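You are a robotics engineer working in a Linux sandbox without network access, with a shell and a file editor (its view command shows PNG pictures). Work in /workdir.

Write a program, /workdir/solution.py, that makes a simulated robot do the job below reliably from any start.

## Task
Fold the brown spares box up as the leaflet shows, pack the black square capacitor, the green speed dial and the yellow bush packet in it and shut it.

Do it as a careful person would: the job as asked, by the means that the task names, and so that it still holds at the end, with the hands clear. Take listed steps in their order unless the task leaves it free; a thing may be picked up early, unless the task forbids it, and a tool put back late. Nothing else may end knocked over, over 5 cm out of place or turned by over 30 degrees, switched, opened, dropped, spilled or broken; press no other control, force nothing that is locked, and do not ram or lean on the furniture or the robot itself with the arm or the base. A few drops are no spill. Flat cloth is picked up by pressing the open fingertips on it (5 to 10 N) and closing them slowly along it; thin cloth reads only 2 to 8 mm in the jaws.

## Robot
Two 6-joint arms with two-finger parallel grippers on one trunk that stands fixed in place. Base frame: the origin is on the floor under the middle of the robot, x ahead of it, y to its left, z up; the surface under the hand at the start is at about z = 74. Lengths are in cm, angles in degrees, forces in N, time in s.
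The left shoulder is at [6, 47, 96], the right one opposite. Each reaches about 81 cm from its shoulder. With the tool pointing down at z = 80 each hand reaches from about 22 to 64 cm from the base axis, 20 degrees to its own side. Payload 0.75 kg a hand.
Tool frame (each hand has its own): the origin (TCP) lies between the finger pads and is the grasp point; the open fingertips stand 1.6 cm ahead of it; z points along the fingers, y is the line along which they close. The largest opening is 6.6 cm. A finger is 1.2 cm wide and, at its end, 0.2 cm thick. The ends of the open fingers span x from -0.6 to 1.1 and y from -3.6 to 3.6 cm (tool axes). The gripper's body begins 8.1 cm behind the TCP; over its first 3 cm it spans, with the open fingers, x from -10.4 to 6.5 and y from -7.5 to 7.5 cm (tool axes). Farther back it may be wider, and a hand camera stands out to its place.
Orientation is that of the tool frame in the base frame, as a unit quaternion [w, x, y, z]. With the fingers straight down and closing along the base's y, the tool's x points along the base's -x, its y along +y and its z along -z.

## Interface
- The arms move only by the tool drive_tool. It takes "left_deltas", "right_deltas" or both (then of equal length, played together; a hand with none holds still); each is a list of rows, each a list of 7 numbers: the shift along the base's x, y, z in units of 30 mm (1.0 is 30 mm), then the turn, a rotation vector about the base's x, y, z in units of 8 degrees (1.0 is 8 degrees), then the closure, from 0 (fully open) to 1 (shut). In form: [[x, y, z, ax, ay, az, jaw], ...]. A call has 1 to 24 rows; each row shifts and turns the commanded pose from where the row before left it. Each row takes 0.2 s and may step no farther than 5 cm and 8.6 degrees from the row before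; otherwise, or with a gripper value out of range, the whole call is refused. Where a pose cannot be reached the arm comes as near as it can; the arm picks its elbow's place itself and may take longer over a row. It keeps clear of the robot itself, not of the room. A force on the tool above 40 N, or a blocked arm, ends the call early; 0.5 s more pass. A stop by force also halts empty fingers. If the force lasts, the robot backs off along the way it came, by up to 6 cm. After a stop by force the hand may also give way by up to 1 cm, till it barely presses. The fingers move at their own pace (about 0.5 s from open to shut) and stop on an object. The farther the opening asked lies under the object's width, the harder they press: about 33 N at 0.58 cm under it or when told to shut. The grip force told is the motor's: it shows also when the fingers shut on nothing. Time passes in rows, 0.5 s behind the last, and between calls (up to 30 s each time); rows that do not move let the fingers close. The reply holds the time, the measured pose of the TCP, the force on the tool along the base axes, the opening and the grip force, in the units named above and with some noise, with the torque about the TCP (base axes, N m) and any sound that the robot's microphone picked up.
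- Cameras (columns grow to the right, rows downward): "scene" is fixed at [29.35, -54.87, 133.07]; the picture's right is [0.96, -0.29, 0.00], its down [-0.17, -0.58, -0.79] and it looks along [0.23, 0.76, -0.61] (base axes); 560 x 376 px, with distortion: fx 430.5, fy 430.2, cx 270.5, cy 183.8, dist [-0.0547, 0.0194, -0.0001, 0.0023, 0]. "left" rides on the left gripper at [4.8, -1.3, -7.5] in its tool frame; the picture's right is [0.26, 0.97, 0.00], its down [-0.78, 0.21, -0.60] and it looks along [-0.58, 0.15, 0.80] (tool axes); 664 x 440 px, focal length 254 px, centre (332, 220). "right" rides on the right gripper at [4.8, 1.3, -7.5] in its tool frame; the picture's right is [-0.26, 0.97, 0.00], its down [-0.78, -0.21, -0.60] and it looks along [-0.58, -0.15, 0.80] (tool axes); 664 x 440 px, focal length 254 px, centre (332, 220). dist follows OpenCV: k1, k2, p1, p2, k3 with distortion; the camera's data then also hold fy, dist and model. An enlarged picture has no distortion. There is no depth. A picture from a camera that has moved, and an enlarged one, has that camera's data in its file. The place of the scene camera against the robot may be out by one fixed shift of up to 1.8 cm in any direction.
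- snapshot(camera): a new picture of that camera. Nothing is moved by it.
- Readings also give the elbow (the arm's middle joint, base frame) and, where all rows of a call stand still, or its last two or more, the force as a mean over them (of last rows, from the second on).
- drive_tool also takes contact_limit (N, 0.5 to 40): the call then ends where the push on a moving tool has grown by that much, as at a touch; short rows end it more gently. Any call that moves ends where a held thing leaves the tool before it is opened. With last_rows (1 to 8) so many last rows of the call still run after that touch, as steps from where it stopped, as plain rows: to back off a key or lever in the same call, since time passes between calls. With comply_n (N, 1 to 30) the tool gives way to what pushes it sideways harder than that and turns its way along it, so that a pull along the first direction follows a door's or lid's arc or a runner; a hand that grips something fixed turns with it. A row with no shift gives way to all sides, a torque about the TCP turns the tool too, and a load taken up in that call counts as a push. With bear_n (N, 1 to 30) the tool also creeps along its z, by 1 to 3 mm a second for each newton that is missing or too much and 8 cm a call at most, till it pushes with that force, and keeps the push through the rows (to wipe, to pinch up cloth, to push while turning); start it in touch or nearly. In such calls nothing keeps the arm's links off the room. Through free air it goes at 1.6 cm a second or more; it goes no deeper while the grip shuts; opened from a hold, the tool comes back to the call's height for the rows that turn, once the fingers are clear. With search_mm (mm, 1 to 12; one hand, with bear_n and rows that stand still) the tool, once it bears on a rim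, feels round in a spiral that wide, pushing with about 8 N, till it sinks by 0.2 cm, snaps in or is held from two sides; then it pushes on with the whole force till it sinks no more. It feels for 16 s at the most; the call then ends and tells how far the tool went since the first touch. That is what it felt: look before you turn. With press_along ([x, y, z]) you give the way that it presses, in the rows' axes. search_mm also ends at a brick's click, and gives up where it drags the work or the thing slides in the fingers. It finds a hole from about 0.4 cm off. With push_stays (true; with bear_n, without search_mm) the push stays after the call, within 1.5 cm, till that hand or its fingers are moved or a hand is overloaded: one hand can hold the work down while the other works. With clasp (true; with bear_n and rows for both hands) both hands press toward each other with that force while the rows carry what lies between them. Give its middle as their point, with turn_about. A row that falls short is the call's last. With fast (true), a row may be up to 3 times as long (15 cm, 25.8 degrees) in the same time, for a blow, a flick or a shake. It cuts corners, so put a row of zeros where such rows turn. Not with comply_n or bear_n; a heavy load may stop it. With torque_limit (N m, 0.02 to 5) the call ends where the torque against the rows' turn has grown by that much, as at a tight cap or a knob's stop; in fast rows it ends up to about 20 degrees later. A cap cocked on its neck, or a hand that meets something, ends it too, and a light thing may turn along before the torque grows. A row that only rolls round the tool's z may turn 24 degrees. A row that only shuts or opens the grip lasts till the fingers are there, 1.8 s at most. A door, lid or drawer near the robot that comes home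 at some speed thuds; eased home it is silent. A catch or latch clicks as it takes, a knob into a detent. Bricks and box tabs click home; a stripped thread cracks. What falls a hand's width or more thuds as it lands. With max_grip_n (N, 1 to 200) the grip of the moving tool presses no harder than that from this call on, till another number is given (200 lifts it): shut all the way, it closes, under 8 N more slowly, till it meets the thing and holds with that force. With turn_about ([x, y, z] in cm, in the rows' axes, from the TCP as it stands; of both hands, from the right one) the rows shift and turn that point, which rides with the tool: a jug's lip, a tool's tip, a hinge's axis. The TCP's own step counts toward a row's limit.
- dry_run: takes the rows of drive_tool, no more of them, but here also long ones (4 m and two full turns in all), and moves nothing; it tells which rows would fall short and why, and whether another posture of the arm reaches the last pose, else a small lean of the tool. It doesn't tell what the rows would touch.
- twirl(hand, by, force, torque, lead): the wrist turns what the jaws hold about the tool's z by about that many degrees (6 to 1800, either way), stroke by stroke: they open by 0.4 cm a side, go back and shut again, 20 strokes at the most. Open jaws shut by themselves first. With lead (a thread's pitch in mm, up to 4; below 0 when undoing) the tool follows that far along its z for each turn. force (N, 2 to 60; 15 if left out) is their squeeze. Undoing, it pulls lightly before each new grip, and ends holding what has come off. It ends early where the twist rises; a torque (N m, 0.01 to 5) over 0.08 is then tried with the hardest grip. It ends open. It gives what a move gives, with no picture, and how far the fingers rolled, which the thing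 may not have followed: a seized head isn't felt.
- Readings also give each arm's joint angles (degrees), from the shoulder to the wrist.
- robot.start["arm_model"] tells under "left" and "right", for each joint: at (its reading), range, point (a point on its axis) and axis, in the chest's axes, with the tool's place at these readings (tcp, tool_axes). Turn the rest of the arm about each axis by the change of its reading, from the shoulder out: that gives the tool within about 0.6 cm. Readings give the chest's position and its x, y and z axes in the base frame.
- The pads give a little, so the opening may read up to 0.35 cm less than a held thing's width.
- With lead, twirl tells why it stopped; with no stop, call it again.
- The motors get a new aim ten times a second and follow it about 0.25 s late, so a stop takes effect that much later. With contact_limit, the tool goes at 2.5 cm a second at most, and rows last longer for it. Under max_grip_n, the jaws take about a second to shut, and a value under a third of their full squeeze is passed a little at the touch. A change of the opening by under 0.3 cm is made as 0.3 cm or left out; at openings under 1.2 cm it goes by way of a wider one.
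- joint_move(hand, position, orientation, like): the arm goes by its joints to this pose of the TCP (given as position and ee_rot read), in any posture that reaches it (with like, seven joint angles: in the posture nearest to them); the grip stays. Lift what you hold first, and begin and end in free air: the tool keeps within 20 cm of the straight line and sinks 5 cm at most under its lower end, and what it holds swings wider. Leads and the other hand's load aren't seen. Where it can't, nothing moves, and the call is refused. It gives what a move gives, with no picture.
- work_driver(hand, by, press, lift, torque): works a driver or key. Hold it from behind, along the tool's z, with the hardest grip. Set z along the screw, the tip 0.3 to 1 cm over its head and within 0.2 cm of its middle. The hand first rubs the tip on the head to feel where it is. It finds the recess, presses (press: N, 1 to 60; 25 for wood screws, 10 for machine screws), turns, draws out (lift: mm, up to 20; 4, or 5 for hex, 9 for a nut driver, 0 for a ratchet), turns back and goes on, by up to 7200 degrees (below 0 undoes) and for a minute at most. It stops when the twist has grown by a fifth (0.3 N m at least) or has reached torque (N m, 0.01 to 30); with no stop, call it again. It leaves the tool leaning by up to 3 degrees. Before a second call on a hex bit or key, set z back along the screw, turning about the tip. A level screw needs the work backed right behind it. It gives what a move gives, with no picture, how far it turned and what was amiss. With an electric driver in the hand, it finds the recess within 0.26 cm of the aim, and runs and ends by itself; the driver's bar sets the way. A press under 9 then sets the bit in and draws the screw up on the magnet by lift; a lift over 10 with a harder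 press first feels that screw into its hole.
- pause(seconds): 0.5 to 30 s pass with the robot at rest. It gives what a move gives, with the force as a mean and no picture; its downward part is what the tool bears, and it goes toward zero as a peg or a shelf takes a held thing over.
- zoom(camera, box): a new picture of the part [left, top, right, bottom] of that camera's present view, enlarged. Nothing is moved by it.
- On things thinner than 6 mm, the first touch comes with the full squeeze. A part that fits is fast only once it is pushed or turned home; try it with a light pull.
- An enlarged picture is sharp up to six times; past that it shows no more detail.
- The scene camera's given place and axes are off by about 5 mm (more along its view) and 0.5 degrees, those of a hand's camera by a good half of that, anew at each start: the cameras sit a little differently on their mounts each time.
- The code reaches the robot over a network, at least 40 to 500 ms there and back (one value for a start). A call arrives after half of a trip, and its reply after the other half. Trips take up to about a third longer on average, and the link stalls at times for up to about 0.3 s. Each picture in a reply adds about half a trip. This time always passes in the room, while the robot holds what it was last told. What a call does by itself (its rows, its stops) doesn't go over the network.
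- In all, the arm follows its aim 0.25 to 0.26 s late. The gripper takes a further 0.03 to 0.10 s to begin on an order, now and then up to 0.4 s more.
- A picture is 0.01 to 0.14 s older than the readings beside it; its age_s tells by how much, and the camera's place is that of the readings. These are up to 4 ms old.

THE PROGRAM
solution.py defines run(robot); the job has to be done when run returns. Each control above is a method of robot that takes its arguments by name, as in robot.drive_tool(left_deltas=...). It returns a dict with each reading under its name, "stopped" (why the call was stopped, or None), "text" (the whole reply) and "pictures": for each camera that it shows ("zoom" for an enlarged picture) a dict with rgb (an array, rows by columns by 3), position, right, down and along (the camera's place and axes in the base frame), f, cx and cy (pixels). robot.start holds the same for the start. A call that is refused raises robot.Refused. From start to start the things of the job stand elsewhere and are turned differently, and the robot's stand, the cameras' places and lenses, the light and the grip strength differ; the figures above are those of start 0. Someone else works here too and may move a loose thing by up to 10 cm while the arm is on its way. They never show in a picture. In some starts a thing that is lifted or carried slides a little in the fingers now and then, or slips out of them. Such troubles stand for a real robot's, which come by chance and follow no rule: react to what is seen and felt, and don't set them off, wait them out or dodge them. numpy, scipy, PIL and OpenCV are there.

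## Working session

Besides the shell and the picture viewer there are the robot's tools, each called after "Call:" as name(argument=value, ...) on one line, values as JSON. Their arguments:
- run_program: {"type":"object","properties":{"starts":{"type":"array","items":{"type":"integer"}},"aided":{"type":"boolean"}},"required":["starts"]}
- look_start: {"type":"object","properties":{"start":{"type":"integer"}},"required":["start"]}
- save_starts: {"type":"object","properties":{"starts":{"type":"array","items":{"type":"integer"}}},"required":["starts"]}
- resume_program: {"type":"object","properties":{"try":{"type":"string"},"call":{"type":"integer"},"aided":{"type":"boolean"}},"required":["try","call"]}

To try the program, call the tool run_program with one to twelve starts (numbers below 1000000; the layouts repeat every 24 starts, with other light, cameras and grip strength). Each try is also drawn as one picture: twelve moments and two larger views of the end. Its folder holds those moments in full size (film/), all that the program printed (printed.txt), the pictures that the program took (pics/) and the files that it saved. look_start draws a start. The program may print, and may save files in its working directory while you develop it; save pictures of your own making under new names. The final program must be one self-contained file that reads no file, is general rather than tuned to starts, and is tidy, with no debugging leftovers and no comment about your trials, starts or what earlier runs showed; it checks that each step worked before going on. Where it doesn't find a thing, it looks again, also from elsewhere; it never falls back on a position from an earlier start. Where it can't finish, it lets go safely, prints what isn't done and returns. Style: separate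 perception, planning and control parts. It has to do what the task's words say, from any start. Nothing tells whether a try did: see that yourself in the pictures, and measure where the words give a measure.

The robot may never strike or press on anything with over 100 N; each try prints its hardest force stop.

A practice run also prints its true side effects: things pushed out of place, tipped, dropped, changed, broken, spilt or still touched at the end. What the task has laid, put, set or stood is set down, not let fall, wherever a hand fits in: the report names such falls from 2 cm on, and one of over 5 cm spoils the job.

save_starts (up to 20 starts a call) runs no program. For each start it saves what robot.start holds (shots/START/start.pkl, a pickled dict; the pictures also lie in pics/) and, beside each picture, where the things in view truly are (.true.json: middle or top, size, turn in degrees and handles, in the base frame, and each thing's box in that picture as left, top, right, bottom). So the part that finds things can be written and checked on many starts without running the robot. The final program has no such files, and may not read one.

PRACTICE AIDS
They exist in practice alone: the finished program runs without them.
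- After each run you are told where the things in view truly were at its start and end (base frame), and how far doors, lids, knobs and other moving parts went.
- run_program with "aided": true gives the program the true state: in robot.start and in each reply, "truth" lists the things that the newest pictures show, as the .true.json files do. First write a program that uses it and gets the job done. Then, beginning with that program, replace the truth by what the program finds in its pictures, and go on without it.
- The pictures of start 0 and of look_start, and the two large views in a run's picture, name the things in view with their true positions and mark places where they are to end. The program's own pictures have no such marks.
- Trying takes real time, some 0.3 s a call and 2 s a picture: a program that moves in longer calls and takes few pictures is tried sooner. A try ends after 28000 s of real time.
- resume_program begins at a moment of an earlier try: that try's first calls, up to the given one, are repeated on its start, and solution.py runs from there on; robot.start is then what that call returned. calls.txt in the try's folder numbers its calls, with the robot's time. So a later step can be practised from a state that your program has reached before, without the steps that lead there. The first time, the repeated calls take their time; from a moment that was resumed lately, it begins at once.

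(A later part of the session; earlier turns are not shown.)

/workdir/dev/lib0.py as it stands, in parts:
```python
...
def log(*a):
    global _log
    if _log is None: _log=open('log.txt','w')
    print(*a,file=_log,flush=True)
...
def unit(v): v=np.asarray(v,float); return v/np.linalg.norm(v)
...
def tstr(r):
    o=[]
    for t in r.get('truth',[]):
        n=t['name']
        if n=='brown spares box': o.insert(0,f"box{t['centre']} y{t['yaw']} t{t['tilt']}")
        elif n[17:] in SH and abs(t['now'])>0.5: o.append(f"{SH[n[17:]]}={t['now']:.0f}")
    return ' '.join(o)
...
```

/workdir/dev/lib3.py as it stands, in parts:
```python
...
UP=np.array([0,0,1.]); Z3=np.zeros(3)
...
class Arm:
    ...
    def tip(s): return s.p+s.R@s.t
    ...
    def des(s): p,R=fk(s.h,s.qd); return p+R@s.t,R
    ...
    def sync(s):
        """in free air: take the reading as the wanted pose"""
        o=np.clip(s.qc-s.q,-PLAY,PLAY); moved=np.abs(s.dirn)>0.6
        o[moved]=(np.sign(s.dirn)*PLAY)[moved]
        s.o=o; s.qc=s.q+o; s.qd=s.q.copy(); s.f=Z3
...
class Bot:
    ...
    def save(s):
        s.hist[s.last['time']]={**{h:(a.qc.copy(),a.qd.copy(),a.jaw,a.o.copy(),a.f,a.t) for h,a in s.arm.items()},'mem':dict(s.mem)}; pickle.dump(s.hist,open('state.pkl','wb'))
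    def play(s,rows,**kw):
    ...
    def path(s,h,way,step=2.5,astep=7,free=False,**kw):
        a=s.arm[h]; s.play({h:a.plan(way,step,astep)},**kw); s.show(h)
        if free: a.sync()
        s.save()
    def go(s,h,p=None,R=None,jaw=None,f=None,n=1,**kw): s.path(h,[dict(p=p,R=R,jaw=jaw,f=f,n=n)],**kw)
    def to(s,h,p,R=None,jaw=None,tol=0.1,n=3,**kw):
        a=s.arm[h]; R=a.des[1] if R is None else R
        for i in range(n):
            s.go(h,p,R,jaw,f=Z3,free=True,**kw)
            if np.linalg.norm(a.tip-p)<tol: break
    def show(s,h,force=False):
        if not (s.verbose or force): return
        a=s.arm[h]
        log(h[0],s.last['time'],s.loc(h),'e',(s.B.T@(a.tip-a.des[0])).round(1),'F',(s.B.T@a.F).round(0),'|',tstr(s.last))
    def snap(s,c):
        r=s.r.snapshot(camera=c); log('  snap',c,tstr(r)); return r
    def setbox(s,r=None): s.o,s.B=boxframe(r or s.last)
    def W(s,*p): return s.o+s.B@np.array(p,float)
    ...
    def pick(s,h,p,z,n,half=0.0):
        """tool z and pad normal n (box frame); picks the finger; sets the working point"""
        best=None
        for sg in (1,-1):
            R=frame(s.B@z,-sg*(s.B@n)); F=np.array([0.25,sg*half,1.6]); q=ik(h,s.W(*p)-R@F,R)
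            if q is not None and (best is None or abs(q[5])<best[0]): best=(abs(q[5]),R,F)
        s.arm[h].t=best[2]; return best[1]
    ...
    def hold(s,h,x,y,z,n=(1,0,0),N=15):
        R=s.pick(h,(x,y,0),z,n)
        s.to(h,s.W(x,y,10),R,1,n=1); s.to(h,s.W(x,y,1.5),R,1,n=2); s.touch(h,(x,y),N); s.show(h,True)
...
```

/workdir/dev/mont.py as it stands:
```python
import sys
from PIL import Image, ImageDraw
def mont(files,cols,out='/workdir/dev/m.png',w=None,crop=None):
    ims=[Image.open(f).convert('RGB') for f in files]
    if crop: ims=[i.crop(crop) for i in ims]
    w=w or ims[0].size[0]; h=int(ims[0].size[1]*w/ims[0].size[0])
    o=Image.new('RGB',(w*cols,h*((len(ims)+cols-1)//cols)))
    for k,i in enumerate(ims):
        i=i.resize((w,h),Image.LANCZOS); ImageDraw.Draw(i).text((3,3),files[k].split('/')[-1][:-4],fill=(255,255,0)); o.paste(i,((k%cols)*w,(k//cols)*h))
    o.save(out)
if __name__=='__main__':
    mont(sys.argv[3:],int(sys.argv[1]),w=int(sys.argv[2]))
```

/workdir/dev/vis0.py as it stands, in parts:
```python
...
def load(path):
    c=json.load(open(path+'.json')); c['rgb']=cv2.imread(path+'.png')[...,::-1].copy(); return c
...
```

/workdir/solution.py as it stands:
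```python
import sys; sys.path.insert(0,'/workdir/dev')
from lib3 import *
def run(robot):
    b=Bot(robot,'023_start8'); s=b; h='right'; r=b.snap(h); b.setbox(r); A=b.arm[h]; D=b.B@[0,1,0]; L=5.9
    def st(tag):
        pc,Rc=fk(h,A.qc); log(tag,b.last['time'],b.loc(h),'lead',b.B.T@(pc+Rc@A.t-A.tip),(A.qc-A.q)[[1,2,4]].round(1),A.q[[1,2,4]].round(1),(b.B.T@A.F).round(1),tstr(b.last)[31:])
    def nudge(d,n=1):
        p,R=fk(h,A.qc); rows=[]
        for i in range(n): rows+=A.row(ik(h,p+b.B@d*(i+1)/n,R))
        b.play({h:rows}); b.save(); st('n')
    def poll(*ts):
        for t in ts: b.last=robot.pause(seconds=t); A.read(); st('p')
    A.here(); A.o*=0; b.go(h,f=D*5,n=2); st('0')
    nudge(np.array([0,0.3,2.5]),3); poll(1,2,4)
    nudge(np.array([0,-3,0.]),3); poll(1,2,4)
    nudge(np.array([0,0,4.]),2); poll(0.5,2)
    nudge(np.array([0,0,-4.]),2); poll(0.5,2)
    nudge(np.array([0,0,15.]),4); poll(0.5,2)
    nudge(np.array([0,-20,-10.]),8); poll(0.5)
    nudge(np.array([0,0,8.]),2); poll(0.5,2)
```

Call:
resume_program(try="023_start8", call=19, aided=true)

```text
start 8: the program ran to its end; ended at 71 s after 24 calls; force stops 0; side effects: parcel left side is still touched; picture: runs/027_start8/film.png
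truly, at the start (base frame, cm): brown spares box middle [44.5, 16.8, 74.1], turned -15.0 degrees; black square capacitor middle [68.1, 24.9, 74.9], turned -136.0 degrees; brown spares box inside top [44.5, 17.0, 74.3], turned -15.0 degrees; green speed dial middle [56.9, -9.8, 74.9], turned 122.0 degrees; yellow bush packet middle [62.9, 12.1, 74.9], turned 49.0 degrees; brown spares box lid middle [50.0, 37.2, 74.1], turned to 0.0 degrees (shut 90.0, open 0.0); long spacer middle [41.8, 51.5, 78.6], turned 90.0 degrees; brown spares box left lid wing middle [40.7, 40.1, 74.1], turned to 0.0 degrees (shut 90.0, open 0.0); brown spares box back wall middle [47.3, 27.3, 74.1], turned to -0.0 degrees (shut 90.0, open 0.0); brown spares box lid flap middle [52.6, 46.7, 74.1], turned to 0.0 degrees (shut 90.0, open 0.0); brown spares box inner wall middle [40.1, 0.6, 74.1], turned to -0.0 degrees (shut 90.0, open 0.0); brown spares box left back ear middle [36.9, 30.0, 74.1], turned to 0.0 degrees (shut 90.0, open 0.0); brown spares box wall top middle [40.9, 3.5, 74.1], turned to -0.0 degrees (shut 90.0, open 0.0); long spacer middle [41.8, 56.5, 78.6], turned 90.0 degrees; brown spares box right lid wing middle [59.5, 35.0, 74.1], turned to 0.0 degrees (shut 90.0, open 0.0); brass thumb nut middle [36.8, 51.5, 75.5], turned 90.0 degrees
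truly, at the end (base frame, cm): brown spares box middle [45.0, 17.2, 74.1], turned -15.0 degrees; black square capacitor middle [68.1, 24.9, 74.9], turned -136.0 degrees; brown spares box inside top [45.0, 17.3, 74.3], turned -15.0 degrees; green speed dial middle [56.9, -9.8, 74.9], turned 122.0 degrees; yellow bush packet middle [62.9, 12.1, 74.9], turned 49.0 degrees; brown spares box left side middle [34.5, 19.9, 74.1], turned to -0.0 degrees (shut 90.0, open 0.0); brown spares box left back ear middle [37.2, 30.3, 74.2], turned to 0.1 degrees (shut 90.0, open 0.0); brown spares box left front ear middle [31.8, 9.5, 74.2], turned to 0.4 degrees (shut 90.0, open 0.0); brown spares box back wall middle [47.7, 27.6, 74.1], turned to 0.0 degrees (shut 90.0, open 0.0); brown spares box front wall middle [42.2, 6.7, 74.2], turned to -0.0 degrees (shut 90.0, open 0.0); brown spares box wall top middle [41.5, 3.8, 74.2], turned to -0.0 degrees (shut 90.0, open 0.0); brown spares box left lid wing middle [40.9, 40.4, 74.2], turned to 0.0 degrees (shut 90.0, open 0.0); brown spares box inner wall middle [40.7, 0.9, 74.2], turned to -0.0 degrees (shut 90.0, open 0.0); brown spares box right side middle [55.4, 14.4, 74.2], turned to -0.0 degrees (shut 90.0, open 0.0); brown spares box lid middle [50.2, 37.6, 74.2], turned to -0.0 degrees (shut 90.0, open 0.0); brown spares box right back ear middle [58.1, 24.9, 74.2], turned to 0.0 degrees (shut 90.0, open 0.0)
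truly, parts that move: brown spares box lid turns from 90 (shut) to 0 (open) degrees: 0 at the start, 0 to 0 on the way, -0 at the end; brown spares box left lid wing turns from 90 (shut) to 0 (open) degrees: 0 at the start, 0 to 0 on the way, 0 at the end; brown spares box back wall turns from 90 (shut) to 0 (open) degrees: -0 at the start, -0 to -0 on the way, 0 at the end; brown spares box lid flap turns from 90 (shut) to 0 (open) degrees: 0 at the start, 0 to 0 on the way, 0 at the end; brown spares box inner wall turns from 90 (shut) to 0 (open) degrees: -0 at the start, -0 to -0 on the way, -0 at the end; brown spares box left back ear turns from 90 (shut) to 0 (open) degrees: 0 at the start, 0 to 0.1 on the way, 0.1 at the end; brown spares box wall top turns from 90 (shut) to 0 (open) degrees: -0 at the start, -0 to -0 on the way, -0 at the end; brown spares box right lid wing turns from 90 (shut) to 0 (open) degrees: 0 at the start, 0 to 0 on the way, 0 at the end
```

```bash
cd /workdir; d=$(ls -d runs/*|tail -1); cat $d/log.txt | cut -c1-260 | tail -40
```

```text
  snap right box[44.9, 17.1, 74.1] y-15.0 t0
0 25.4 [-10.03 -14.15  -0.61] lead [-0.37  0.61  0.54] [-0.3 -0.3 -0.6] [49.2 76.3 25.9] [ -1.4 -13.6   5.3] 
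n 26.8 [ -9.99 -14.21   0.05] lead [-0.41  0.97  2.38] [-2.3 -0.  -0.2] [48.9 75.  28.6] [ 0.8 -3.6 -2.4]  LFE=6
p 28.6 [-10.   -14.18   0.11] lead [-0.41  0.94  2.32] [-2.3  0.1 -0.3] [48.8 75.  28.7] [ 0.4 -4.5 -3. ]  LFE=7
p 31.3 [ -9.97 -14.16   0.26] lead [-0.44  0.91  2.17] [-2.1  0.1 -0.4] [48.7 74.9 28.9] [-1.2 -5.6 -2.3]  LFE=8
p 36.0 [ -9.97 -14.11   0.37] lead [-0.44  0.87  2.05] [-2.   0.1 -0.5] [48.6 74.9 28.9] [-0.5 -6.6 -0.6]  LFE=10
n 37.4 [-10.42 -16.24   1.24] lead [ 0.01 -0.    1.19] [-1.7  0.8  0. ] [43.4 84.  23.8] [ 2.1  6.1 -2.8] 
p 39.2 [-10.42 -16.3    1.24] lead [0.02 0.05 1.18] [-1.7  0.8 -0.1] [43.3 84.  24. ] [ 1.7  5.5 -2.3] 
p 41.9 [-10.42 -16.31   1.29] lead [0.01 0.06 1.13] [-1.6  0.8 -0.2] [43.3 84.1 24.1] [ 0.7  5.7 -1.4] 
p 46.6 [-10.39 -16.29   1.37] lead [-0.02  0.05  1.05] [-1.5  0.7 -0.1] [43.2 84.1 24. ] [ 0.9  3.8 -2.1] 
n 47.8 [-10.4  -16.41   4.87] lead [-0.    0.17  1.56] [-1.9  0.6  0. ] [39.2 83.6 28.7] [ 0.4 -0.4 -1.9] 
p 49.0 [-10.37 -16.38   4.93] lead [-0.03  0.13  1.5 ] [-1.9  0.7 -0. ] [39.2 83.5 28.7] [-1.2  0.6 -3.1] 
p 51.8 [-10.36 -16.29   5.05] lead [-0.04  0.05  1.38] [-1.8  0.7  0. ] [39.2 83.5 28.7] [-0.4  0.4 -2.8] 
n 52.9 [-10.13 -15.59   2.88] lead [-0.28 -0.66 -0.45] [-0.3  1.3 -0.3] [42.  83.5 24.2] [-0.2  1.   1.4] 
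p 54.1 [-10.16 -15.62   2.8 ] lead [-0.25 -0.63 -0.37] [-0.3  1.2 -0.1] [42.  83.6 24. ] [0.7 0.5 1.7] 
p 56.9 [-10.17 -15.65   2.73] lead [-0.24 -0.59 -0.3 ] [-0.3  1.1 -0. ] [42.  83.7 23.9] [-0.4  1.4  2. ] 
n 58.5 [-10.42 -16.15  15.68] lead [ 0.01 -0.09  1.75] [-2.   0.2  0.5] [30.5 76.6 44. ] [-1.5 -0.2 -2.3] 
p 59.7 [-10.4  -16.18  15.76] lead [-0.01 -0.06  1.66] [-1.9  0.3  0.3] [30.5 76.5 44.2] [-0.3 -1.4 -2. ] 
p 62.4 [-10.37 -16.1   15.93] lead [-0.03 -0.14  1.49] [-1.8  0.5  0.2] [30.4 76.3 44.2] [-0.2  0.3 -1.8] 
n 64.9 [-10.1  -35.89   7.38] lead [-0.31 -0.36  0.05] [-0.7  0.9 -0.7] [  9.3 131.2  16.2] [ 2.2  3.4 -2.2] 
p 66.2 [-10.11 -35.98   7.39] lead [-0.3  -0.27  0.03] [-0.6  0.6 -0.7] [  9.2 131.5  16.2] [ 1.2  4.  -1.6] 
n 67.3 [-10.54 -36.07  14.92] lead [ 0.13 -0.18  0.5 ] [-1.   0.   0.5] [ -1.9 126.7  28.7] [-1.   0.6 -2.7] 
p 68.6 [-10.51 -36.08  14.97] lead [ 0.1  -0.16  0.46] [-0.9  0.1  0.3] [ -1.9 126.5  28.8] [-0.9 -0.5 -3.3] 
p 71.3 [-10.49 -36.04  15.05] lead [ 0.08 -0.21  0.37] [-0.9  0.2  0.3] [ -2.  126.5  28.9] [ 0.5  0.  -2.8] 
```

```bash
cd /workdir; python - <<'EOF'
import pickle,numpy as np
np.set_printoptions(precision=2,suppress=True,linewidth=200)
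H=pickle.load(open('runs/023_start8/state.pkl','rb'))
for t,v in H.items():
    if 7<t<24: qc,qd,jaw,o,f,tp=v['right']; print(t,qd[[1,2,4]],(qc-qd)[[1,2,4]],o[[1,2,4]],f)
EOF
sed -n 1,25p runs/023_start8/calls.txt | tr '\n' ';'
```

```text
7.8 [29.29 61.2  90.59] [0. 0. 0.] [0. 0. 0.] [0. 0. 0.]
10.6 [35.73 81.19 34.35] [ 0.6  0.4 -0.2] [ 0.6  0.4 -0.2] [0. 0. 0.]
12.1 [44.4  81.19 25.75] [ 0.6  -0.29 -0.2 ] [ 0.6  -0.29 -0.2 ] [0. 0. 0.]
13.1 [44.6  81.2  25.01] [0.48 0.4  0.2 ] [0.48 0.4  0.2 ] [0. 0. 0.]
14.6 [45.61 81.73 23.54] [ 0.6  0.4 -0.2] [ 0.6  0.4 -0.2] [0. 0. 0.]
15.5 [46.1  81.68 23.12] [ 0.6 -0.4 -0.2] [ 0.6 -0.4 -0.2] [0. 0. 0.]
16.5 [46.59 81.63 22.7 ] [ 0.6 -0.4 -0.2] [ 0.6 -0.4 -0.2] [0. 0. 0.]
17.5 [47.08 81.56 22.29] [ 0.6 -0.4 -0.2] [ 0.6 -0.4 -0.2] [0. 0. 0.]
18.6 [46.89 81.25 22.13] [ 0.79 -0.3  -0.14] [ 0.6 -0.4 -0.2] [ 0.   0.  -1.5]
19.7 [47.51 79.95 22.76] [ 0.72 -0.42  0.11] [ 0.6 -0.4  0.2] [ 0.39  1.45 -1.5 ]
20.6 [48.14 78.63 23.4 ] [ 0.72 -0.42  0.11] [ 0.6 -0.4  0.2] [ 0.39  1.45 -1.5 ]
21.6 [48.78 77.29 24.06] [ 0.72 -0.41  0.11] [ 0.6 -0.4  0.2] [ 0.39  1.45 -1.5 ]
22.5 [49.44 75.92 24.73] [ 0.72 -0.41  0.11] [ 0.6 -0.4  0.2] [ 0.39  1.45 -1.5 ]
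23.9 [48.99 76.62 25.42] [ 0.33 -0.89 -0.52] [ 0.6 -0.4  0.2] [ 1.81  6.76 -0.5 ]
1 2.7 s drive_tool;2 4.3 s drive_tool;3 5.2 s drive_tool;4 6.6 s drive_tool;5 7.8 s drive_tool;6 10.6 s drive_tool;7 12.1 s drive_tool;8 13.1 s drive_tool;9 13.3 s snapshot;10 14.6 s drive_tool;11 15.5 s drive_tool;12 16.5 s drive_tool;13 17.5 s drive_tool;14 18.6 s drive_tool;15 19.7 s drive_tool;16 20.6 s drive_tool;17 21.6 s drive_tool;18 22.5 s drive_tool;19 23.9 s drive_tool;20 25.1 s drive_tool;21 26.2 s drive_tool;22 27.4 s drive_tool;23 28.5 s drive_tool;24 29.7 s drive_tool;25 30.9 s drive_tool;
```

```bash
cd /workdir
cat >> dev/lib3.py <<'EOF'
    def raw(s,h,d,n=1,turn=Z3,**kw):
        a=s.arm[h]; s.play({h:[[*map(float,np.asarray(d)/3/n),*map(float,np.asarray(turn)/8/n),a.jaw]]*n},**kw)
    def lost(s,h,d):
        """leave contact along d with the command unknown, and find it again"""
        a=s.arm[h]; q=a.q.copy(); s.raw(h,d,int(np.linalg.norm(d)/1.5)+1); a.dirn=a.q-q; a.qc=a.q.copy(); a.sync(); s.save()
    def pry2(s,h,e,d,L,tilt=30,N=15,top=45,skew=0,follow=0.0,step=0.6):
        e=np.r_[e,0.]; d=np.r_[d,0.]; t=np.radians(tilt); A=s.arm[h]; ax=np.cross(UP,d); D=s.B@d; AX=s.B@ax
        R=s.pick(h,e,d*np.sin(t)-UP*np.cos(t)+ax*skew,d*np.cos(t)+UP*np.sin(t),3.3)
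        if A.tip[2]>82: s.to(h,s.W(*(e-1.4*d+UP*7)),R,0,n=1)
        s.to(h,s.W(*(e-1.4*d+UP*1.0)),R,0,n=2); s.snap(h)
        K=dict(bear_n=1,press_along=[0,0,-1])
        for i in range(4):
            z=A.tip[2]; s.raw(h,Z3,8,**K)
            if z-A.tip[2]<0.15: break
        for i in range(8):
            p=A.tip; s.raw(h,D*0.5,2,**K)
            if i and (A.tip-p)@D<0.12: break
        s.raw(h,Z3,5,bear_n=N,press_along=list(map(float,D))); s.show(h,True)
        H=A.tip+D*L; o=[]
        for k in range(40):
            v=A.tip-H; lat=v@AX; v=v-AX*lat; u=unit(v); tg=np.cross(AX,u); ang=np.degrees(np.arctan2(u[2],-u@D))
            o.append(f"{ang:.0f}/{np.linalg.norm(v):.1f}/{A.F@u:.0f}/{A.F@tg:.0f}/{lat:.1f}[{tstr(s.last).split(' t')[-1][2:]}]")
            if ang>top or np.linalg.norm(v)<L-0.8: break
            s.raw(h,tg*step-AX*lat*0.5,2,AX*follow*np.degrees(step/L),bear_n=N,press_along=list(map(float,-u)))
        log(tilt,N,' '.join(o)); return H,D,ang>top and np.linalg.norm(v)>L-0.8
EOF
cat > dev/e14.py <<'EOF'
import sys; sys.path.insert(0,'/workdir/dev')
from lib3 import *
def run(robot):
    b=Bot(robot); b.setbox(); h='right'
    b.hold('left',-10.5,1,[0.3,-0.3,-1],n=(0,1,0),N=20)
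    for tilt,N in ((30,15),(12,15),(45,15),(30,25)):
        b.setbox()
        H,D,ok=b.pry2(h,(-10.6,-13.7),(0,1),5.9,tilt,N)
        b.lost(h,-D*3+UP*4); log(tstr(b.last))
        ang=[t['now'] for t in b.last['truth'] if t['name'].endswith('left front ear')]
        if ang and ang[0]>9: break
    else: return
    P=lambda a,r:H+r*(-D*np.cos(np.radians(a))+UP*np.sin(np.radians(a)))
    R=b.pick(h,(-10.6,-13.7,0),[0,1,-1],[0,1,1],3.3); b.verbose=True
    b.to(h,P(25,9),R,n=1); b.to(h,P(5,8),n=2)
    b.go(h,P(6,4.8))
    for top in (45,75,90,105,120,140):
        b.path(h,[dict(p=P(a,4.3)) for a in np.linspace(20,top,6)])
        b.path(h,[dict(p=P(a,4.3)) for a in np.linspace(top,15,6)])
        if top in(90,140): b.snap(h); log(tstr(robot.pause(seconds=10)))
EOF
cp dev/e14.py solution.py
```

```text
(no output)
```

Call:
run_program(starts=[8], aided=true)

```text
start 8: the program ran to its end; ended at 88 s after 45 calls; force stops 1, the hardest at 40 N; side effects: parcel left side is still touched; parcel left front ear is still touched; picture: runs/028_start8/film.png
truly, at the start (base frame, cm): brown spares box middle [44.5, 16.8, 74.1], turned -15.0 degrees; black square capacitor middle [68.1, 24.9, 74.9], turned -136.0 degrees; brown spares box inside top [44.5, 17.0, 74.3], turned -15.0 degrees; green speed dial middle [56.9, -9.8, 74.9], turned 122.0 degrees; yellow bush packet middle [62.9, 12.1, 74.9], turned 49.0 degrees; brown spares box lid middle [50.0, 37.2, 74.1], turned to 0.0 degrees (shut 90.0, open 0.0); long spacer middle [41.8, 51.5, 78.6], turned 90.0 degrees; brown spares box left lid wing middle [40.7, 40.1, 74.1], turned to 0.0 degrees (shut 90.0, open 0.0); brown spares box back wall middle [47.3, 27.3, 74.1], turned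 to -0.0 degrees (shut 90.0, open 0.0); brown spares box lid flap middle [52.6, 46.7, 74.1], turned to 0.0 degrees (shut 90.0, open 0.0); brown spares box inner wall middle [40.1, 0.6, 74.1], turned to -0.0 degrees (shut 90.0, open 0.0); brown spares box left back ear middle [36.9, 30.0, 74.1], turned to 0.0 degrees (shut 90.0, open 0.0); brown spares box wall top middle [40.9, 3.5, 74.1], turned to -0.0 degrees (shut 90.0, open 0.0); long spacer middle [41.8, 56.5, 78.6], turned 90.0 degrees; brown spares box right lid wing middle [59.5, 35.0, 74.1], turned to 0.0 degrees (shut 90.0, open 0.0); brass thumb nut middle [36.8, 51.5, 75.5], turned 90.0 degrees
truly, at the end (base frame, cm): brown spares box middle [45.0, 17.4, 74.1], turned -14.0 degrees; black square capacitor middle [68.1, 24.9, 74.9], turned -136.0 degrees; brown spares box inside top [45.0, 17.5, 74.3], turned -14.0 degrees; green speed dial middle [56.9, -9.8, 74.9], turned 122.0 degrees; yellow bush packet middle [62.9, 12.1, 74.9], turned 49.0 degrees; brown spares box left side middle [34.5, 20.0, 74.1], turned to -0.0 degrees (shut 90.0, open 0.0); brown spares box left front ear middle [32.3, 11.2, 76.8], turned to 66.0 degrees (shut 90.0, open 0.0); brown spares box wall top middle [41.6, 3.9, 74.2], turned to -0.0 degrees (shut 90.0, open 0.0); brown spares box left back ear middle [37.1, 30.4, 74.2], turned to 0.3 degrees (shut 90.0, open 0.0); brown spares box front wall middle [42.3, 6.8, 74.2], turned to 0.0 degrees (shut 90.0, open 0.0); brown spares box inner wall middle [40.9, 1.1, 74.2], turned to -0.0 degrees (shut 90.0, open 0.0); brown spares box back wall middle [47.6, 27.9, 74.1], turned to -0.0 degrees (shut 90.0, open 0.0); brown spares box right front ear middle [52.8, 4.3,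 74.2], turned to 0.0 degrees (shut 90.0, open 0.0); brown spares box left lid wing middle [40.7, 40.5, 74.2], turned to 0.0 degrees (shut 90.0, open 0.0); brown spares box right side middle [55.5, 14.7, 74.1], turned to -0.0 degrees (shut 90.0, open 0.0); brown spares box lid middle [50.1, 37.9, 74.1], turned to 0.0 degrees (shut 90.0, open 0.0)
truly, parts that move: brown spares box lid turns from 90 (shut) to 0 (open) degrees: 0 at the start, 0 to 0 on the way, 0 at the end; brown spares box left lid wing turns from 90 (shut) to 0 (open) degrees: 0 at the start, 0 to 0 on the way, 0 at the end; brown spares box back wall turns from 90 (shut) to 0 (open) degrees: -0 at the start, -0 to -0 on the way, -0 at the end; brown spares box lid flap turns from 90 (shut) to 0 (open) degrees: 0 at the start, 0 to 0 on the way, 0 at the end; brown spares box inner wall turns from 90 (shut) to 0 (open) degrees: -0 at the start, -0 to -0 on the way, -0 at the end; brown spares box left back ear turns from 90 (shut) to 0 (open) degrees: 0 at the start, 0 to 0.3 on the way, 0.3 at the end; brown spares box wall top turns from 90 (shut) to 0 (open) degrees: -0 at the start, -0 to -0 on the way, -0 at the end; brown spares box right lid wing turns from 90 (shut) to 0 (open) degrees: 0 at the start, 0 to 0 on the way, 0 at the end
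```

```bash
cd /workdir; d=$(ls -d runs/*|tail -1); cat $d/log.txt | cut -c1-900 | tail -40
```

```text
l 8.0 [-10.5    1.18   0.6 ] e [-0.  0. -0.] F [ 5. -4. 22.] | box[44.7, 16.7, 74.1] y-15.0 t0
  snap right box[44.7, 16.7, 74.1] y-15.0 t0
r 24.5 [-10.25 -14.03  -0.59] e [ 0.3  1.1 -1.6] F [ -4. -22.  11.] | box[44.7, 16.8, 74.1] y-15.0 t0
30 15 0/5.9/22/11/0.0[] 0/5.9/14/2/0.0[] 2/5.9/19/1/-0.0[LFE=2] 4/5.9/20/-0/-0.1[LFE=4] 7/5.8/22/-0/-0.2[LFE=7] 10/5.8/22/-1/-0.2[LFE=10] 14/5.7/22/-2/-0.3[LFE=13] 18/5.6/22/-5/-0.4[LFE=17] 24/5.6/23/-4/-0.5[LFE=21] 49/5.7/13/-4/-0.5[LFE=44]
box[44.9, 17.4, 74.1] y-14.0 t0 LFE=18
r 38.2 [ -9.9  -16.22   3.19] e [ 0.3  0.1 -0. ] F [ 1.  0. -1.] | box[44.9, 17.4, 74.1] y-14.0 t0 LFE=18
r 39.4 [-10.29 -16.16   0.53] e [-0.  -0.1  0.4] F [ 0. -1.  2.] | box[44.9, 17.4, 74.1] y-14.0 t0 LFE=18
r 40.4 [-10.38 -16.26   0.14] e [-0.1 -0.2  0. ] F [-2. -6.  6.] | box[44.9, 17.4, 74.1] y-14.0 t0 LFE=18
STOP stopped in row 2 (right hand): the force on the tool passed its limit at 40 N (the reading
r 41.5 [-10.23 -15.41   0.04] e [ 0.  0. -0.] F [-0.  3. -1.] | box[44.9, 17.4, 74.2] y-14.0 t0 LFE=18
r 43.7 [-10.34 -11.37   2.41] e [-0.1 -0.2 -0. ] F [-1. -3.  1.] | box[45.0, 17.4, 74.1] y-14.0 t0 LFE=37
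r 45.7 [-10.48 -12.58   0.38] e [-0.2 -0.3 -0.2] F [ 0. -0.  1.] | box[45.0, 17.4, 74.1] y-14.0 t0 LFE=20
r 47.6 [-10.24  -9.72   3.16] e [ 0.  -0.5 -0.4] F [-2. -5.  2.] | box[45.0, 17.4, 74.1] y-14.0 t0 LFE=60
r 49.6 [-10.38 -12.48   0.49] e [-0.1 -0.2 -0. ] F [1. 0. 1.] | box[45.0, 17.4, 74.1] y-14.0 t0 LFE=28
r 51.6 [-10.28  -8.52   3.32] e [-0.  -0.4 -0.4] F [-2. -5.  2.] | box[45.0, 17.4, 74.1] y-14.0 t0 LFE=77
r 53.6 [-10.27 -12.58   0.38] e [-0.  -0.3 -0.1] F [-1.  1.  0.] | box[45.0, 17.4, 74.1] y-14.0 t0 LFE=37
  snap right box[45.0, 17.4, 74.1] y-14.0 t0 LFE=37
box[45.0, 17.4, 74.1] y-14.0 t0 LFE=37
r 66.7 [-10.29  -7.57   3.1 ] e [-0.  -0.5 -0.5] F [-2. -7.  1.] | box[45.0, 17.4, 74.2] y-14.0 t0 LFE=91
r 68.7 [-10.47 -12.66   0.38] e [-0.2 -0.4 -0.1] F [0. 1. 0.] | box[45.0, 17.4, 74.1] y-14.0 t0 LFE=44
r 70.6 [-10.21  -6.6    2.67] e [ 0.  -0.6 -0.5] F [-1. -8.  2.] | box[45.0, 17.4, 74.2] y-14.0 t0 LFE=108
r 72.6 [-10.52 -12.64   0.41] e [-0.3 -0.4 -0.1] F [1. 2. 0.] | box[45.0, 17.4, 74.1] y-14.0 t0 LFE=53
r 74.5 [-10.32  -5.38   1.53] e [-0.1 -0.5 -0.7] F [-2. -7.  2.] | box[45.0, 17.4, 74.1] y-14.0 t0 LFE=136
r 76.6 [-10.45 -12.85   0.02] e [-0.2 -0.6 -0.5] F [0. 2. 0.] | box[45.0, 17.4, 74.1] y-14.0 t0 LFE=68
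  snap right box[45.0, 17.4, 74.1] y-14.0 t0 LFE=68
box[45.0, 17.4, 74.1] y-14.0 t0 LFE=66
```

```bash
cd /workdir
cat > dev/e15.py <<'EOF'
import sys; sys.path.insert(0,'/workdir/dev')
from lib3 import *
def run(robot):
    b=Bot(robot,'028_start8'); h='right'; b.setbox(b.snap(h)); A=b.arm[h]; b.verbose=True
    H=b.W(-10.3,-8.3,-0.3); D=b.B@[0,1,0]
    P=lambda a,r:H+r*(-D*np.cos(np.radians(a))+UP*np.sin(np.radians(a)))
    b.go(h,P(35,7)); A.t=np.array([0.25,0,1.6]); b.go(h,jaw=1,p=A.des[0]-D*3); b.go(h,P(35,4.5))
    for top,dw in ((125,0),(125,0),(125,20),(180,0),(180,20)):
        b.path(h,[dict(p=P(a,4.3)) for a in np.linspace(50,top,6)])
        if dw: log(tstr(robot.pause(seconds=dw)))
        b.path(h,[dict(p=P(a,4.3)) for a in np.linspace(top,35,6)])
    log(tstr(robot.pause(seconds=30)));log(tstr(robot.pause(seconds=30)))
EOF
cp dev/e15.py solution.py
```

```text
(no output)
```

Call:
resume_program(try="028_start8", call=45, aided=true)

```text
start 8: the program ran to its end; ended at 215 s after 18 calls; force stops 1, the hardest at 40 N; side effects: parcel left side is still touched; picture: runs/029_start8/film.png
truly, at the start (base frame, cm): brown spares box middle [44.5, 16.8, 74.1], turned -15.0 degrees; black square capacitor middle [68.1, 24.9, 74.9], turned -136.0 degrees; brown spares box inside top [44.5, 17.0, 74.3], turned -15.0 degrees; green speed dial middle [56.9, -9.8, 74.9], turned 122.0 degrees; yellow bush packet middle [62.9, 12.1, 74.9], turned 49.0 degrees; brown spares box lid middle [50.0, 37.2, 74.1], turned to 0.0 degrees (shut 90.0, open 0.0); long spacer middle [41.8, 51.5, 78.6], turned 90.0 degrees; brown spares box left lid wing middle [40.7, 40.1, 74.1], turned to 0.0 degrees (shut 90.0, open 0.0); brown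 spares box back wall middle [47.3, 27.3, 74.1], turned to -0.0 degrees (shut 90.0, open 0.0); brown spares box lid flap middle [52.6, 46.7, 74.1], turned to 0.0 degrees (shut 90.0, open 0.0); brown spares box inner wall middle [40.1, 0.6, 74.1], turned to -0.0 degrees (shut 90.0, open 0.0); brown spares box left back ear middle [36.9, 30.0, 74.1], turned to 0.0 degrees (shut 90.0, open 0.0); brown spares box wall top middle [40.9, 3.5, 74.1], turned to -0.0 degrees (shut 90.0, open 0.0); long spacer middle [41.8, 56.5, 78.6], turned 90.0 degrees; brown spares box right lid wing middle [59.5, 35.0, 74.1], turned to 0.0 degrees (shut 90.0, open 0.0); brass thumb nut middle [36.8, 51.5, 75.5], turned 90.0 degrees
truly, at the end (base frame, cm): brown spares box middle [45.1, 17.8, 74.1], turned -14.0 degrees; black square capacitor middle [68.1, 24.9, 74.9], turned -136.0 degrees; brown spares box inside top [45.2, 17.9, 74.3], turned -14.0 degrees; green speed dial middle [56.9, -9.8, 74.9], turned 122.0 degrees; yellow bush packet middle [62.9, 12.1, 74.9], turned 49.0 degrees; brown spares box left side middle [34.6, 20.4, 74.1], turned to -0.0 degrees (shut 90.0, open 0.0); brown spares box left front ear middle [32.9, 13.4, 77.0], turned to 103.8 degrees (shut 90.0, open 0.0); brown spares box wall top middle [41.8, 4.4, 74.2], turned to -0.0 degrees (shut 90.0, open 0.0); brown spares box inner wall middle [41.1, 1.5, 74.2], turned to -0.0 degrees (shut 90.0, open 0.0); brown spares box front wall middle [42.6, 7.3, 74.2], turned to 0.0 degrees (shut 90.0, open 0.0); brown spares box left back ear middle [37.2, 30.8, 74.2], turned to 0.3 degrees (shut 90.0, open 0.0); brown spares box back wall middle [47.7, 28.3, 74.1], turned to -0.0 degrees (shut 90.0, open 0.0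); brown spares box right front ear middle [53.1, 4.8, 74.1], turned to 0.0 degrees (shut 90.0, open 0.0); brown spares box left lid wing middle [40.8, 40.9, 74.2], turned to 0.0 degrees (shut 90.0, open 0.0); brown spares box right side middle [55.6, 15.2, 74.1], turned to -0.0 degrees (shut 90.0, open 0.0); brown spares box lid middle [50.2, 38.3, 74.1], turned to 0.0 degrees (shut 90.0, open 0.0)
truly, parts that move: brown spares box lid turns from 90 (shut) to 0 (open) degrees: 0 at the start, 0 to 0 on the way, 0 at the end; brown spares box left lid wing turns from 90 (shut) to 0 (open) degrees: 0 at the start, 0 to 0 on the way, 0 at the end; brown spares box back wall turns from 90 (shut) to 0 (open) degrees: -0 at the start, -0 to -0 on the way, -0 at the end; brown spares box lid flap turns from 90 (shut) to 0 (open) degrees: 0 at the start, 0 to 0 on the way, 0 at the end; brown spares box inner wall turns from 90 (shut) to 0 (open) degrees: -0 at the start, -0 to -0 on the way, -0 at the end; brown spares box left back ear turns from 90 (shut) to 0 (open) degrees: 0 at the start, 0 to 0.3 on the way, 0.3 at the end; brown spares box wall top turns from 90 (shut) to 0 (open) degrees: -0 at the start, -0 to -0 on the way, -0 at the end; brown spares box right lid wing turns from 90 (shut) to 0 (open) degrees: 0 at the start, 0 to 0 on the way, 0 at the end
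```

```bash
cd /workdir; d=$(ls -d runs/*|tail -1); cat $d/log.txt | cut -c1-200 | tail -40
```

```text
  snap right box[45.0, 17.4, 74.1] y-14.0 t0 LFE=66
r 89.3 [-10.74 -14.6    3.2 ] e [-0.4 -0.6 -0.5] F [ 1.  5. -4.] | box[45.0, 17.4, 74.1] y-14.0 t0 LFE=64
r 90.5 [-10.47 -14.98   5.69] e [-0.3 -0.3 -0.3] F [ 0.  5. -3.] | box[45.0, 17.4, 74.1] y-14.0 t0 LFE=64
r 91.6 [-10.65 -12.29   2.08] e [-0.4 -0.3 -0.2] F [ 0. -2.  2.] | box[45.0, 17.4, 74.1] y-14.0 t0 LFE=64
r 93.6 [-10.42  -6.32   2.6 ] e [-0.1 -0.5 -0.6] F [-2. -6.  3.] | box[45.0, 17.4, 74.1] y-14.0 t0 LFE=118
r 95.5 [-10.45 -12.52   1.19] e [-0.2 -0.7 -1. ] F [-0.  2. -3.] | box[45.0, 17.4, 74.1] y-14.0 t0 LFE=69
r 97.8 [-10.18  -6.31   2.88] e [ 0.1 -0.5 -0.3] F [-1. -6.  2.] | box[45.0, 17.4, 74.1] y-14.0 t0 LFE=116
r 99.9 [-10.33 -12.48   1.33] e [-0.  -0.7 -0.8] F [ 1.  2. -1.] | box[45.0, 17.4, 74.1] y-14.0 t0 LFE=69
r 101.9 [-10.2   -6.33   2.73] e [ 0.1 -0.5 -0.5] F [-2. -6.  2.] | box[45.0, 17.4, 74.1] y-14.0 t0 LFE=116
box[45.0, 17.4, 74.1] y-14.0 t0 LFE=119
r 124.6 [-10.17 -12.26   1.34] e [ 0.1 -0.4 -0.8] F [ 0.  2. -1.] | box[45.0, 17.4, 74.1] y-14.0 t0 LFE=69
r 126.6 [-10.26  -4.09  -0.03] e [ 0.  -0.1  0.3] F [-3. -8.  7.] | box[45.0, 17.4, 74.2] y-14.0 t0 LFE=172
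r 128.5 [-10.19 -12.28   1.41] e [ 0.1 -0.5 -0.8] F [ 1.  5. -5.] | box[45.0, 17.4, 74.2] y-14.0 t0 LFE=90
r 130.6 [-10.16  -4.05  -0.1 ] e [ 0.1 -0.   0.2] F [-2. -7.  9.] | box[45.1, 17.6, 74.1] y-14.0 t0 LFE=172
box[45.1, 17.8, 74.2] y-14.0 t0 LFE=172
r 153.3 [-10.23 -12.37   1.32] e [ 0.1 -0.5 -0.8] F [ 1.  5. -4.] | box[45.1, 17.8, 74.2] y-14.0 t0 LFE=104
box[45.1, 17.8, 74.1] y-14.0 t0 LFE=104
box[45.1, 17.8, 74.1] y-14.0 t0 LFE=104
```

```bash
cd /workdir
python dev/mont.py 2 660 runs/009_start0/pics/004_zoom.png runs/009_start0/pics/006_zoom.png; cat runs/009_start0/pics/004_zoom.json; grep -n zoom runs/009_start0/calls.txt | head -3
```

```text
{"position": [29.35, -54.87, 133.07], "right": [0.9584, -0.2855, 0.0], "down": [-0.1742, -0.585, -0.7921], "along": [0.2261, 0.7592, -0.6104], "f": 793.6, "cx": 375.7, "cy": 345.1, "age_s": 0.105}3:3 5.8 s zoom
5:5 9.2 s zoom
8:8 15.0 s zoom
```

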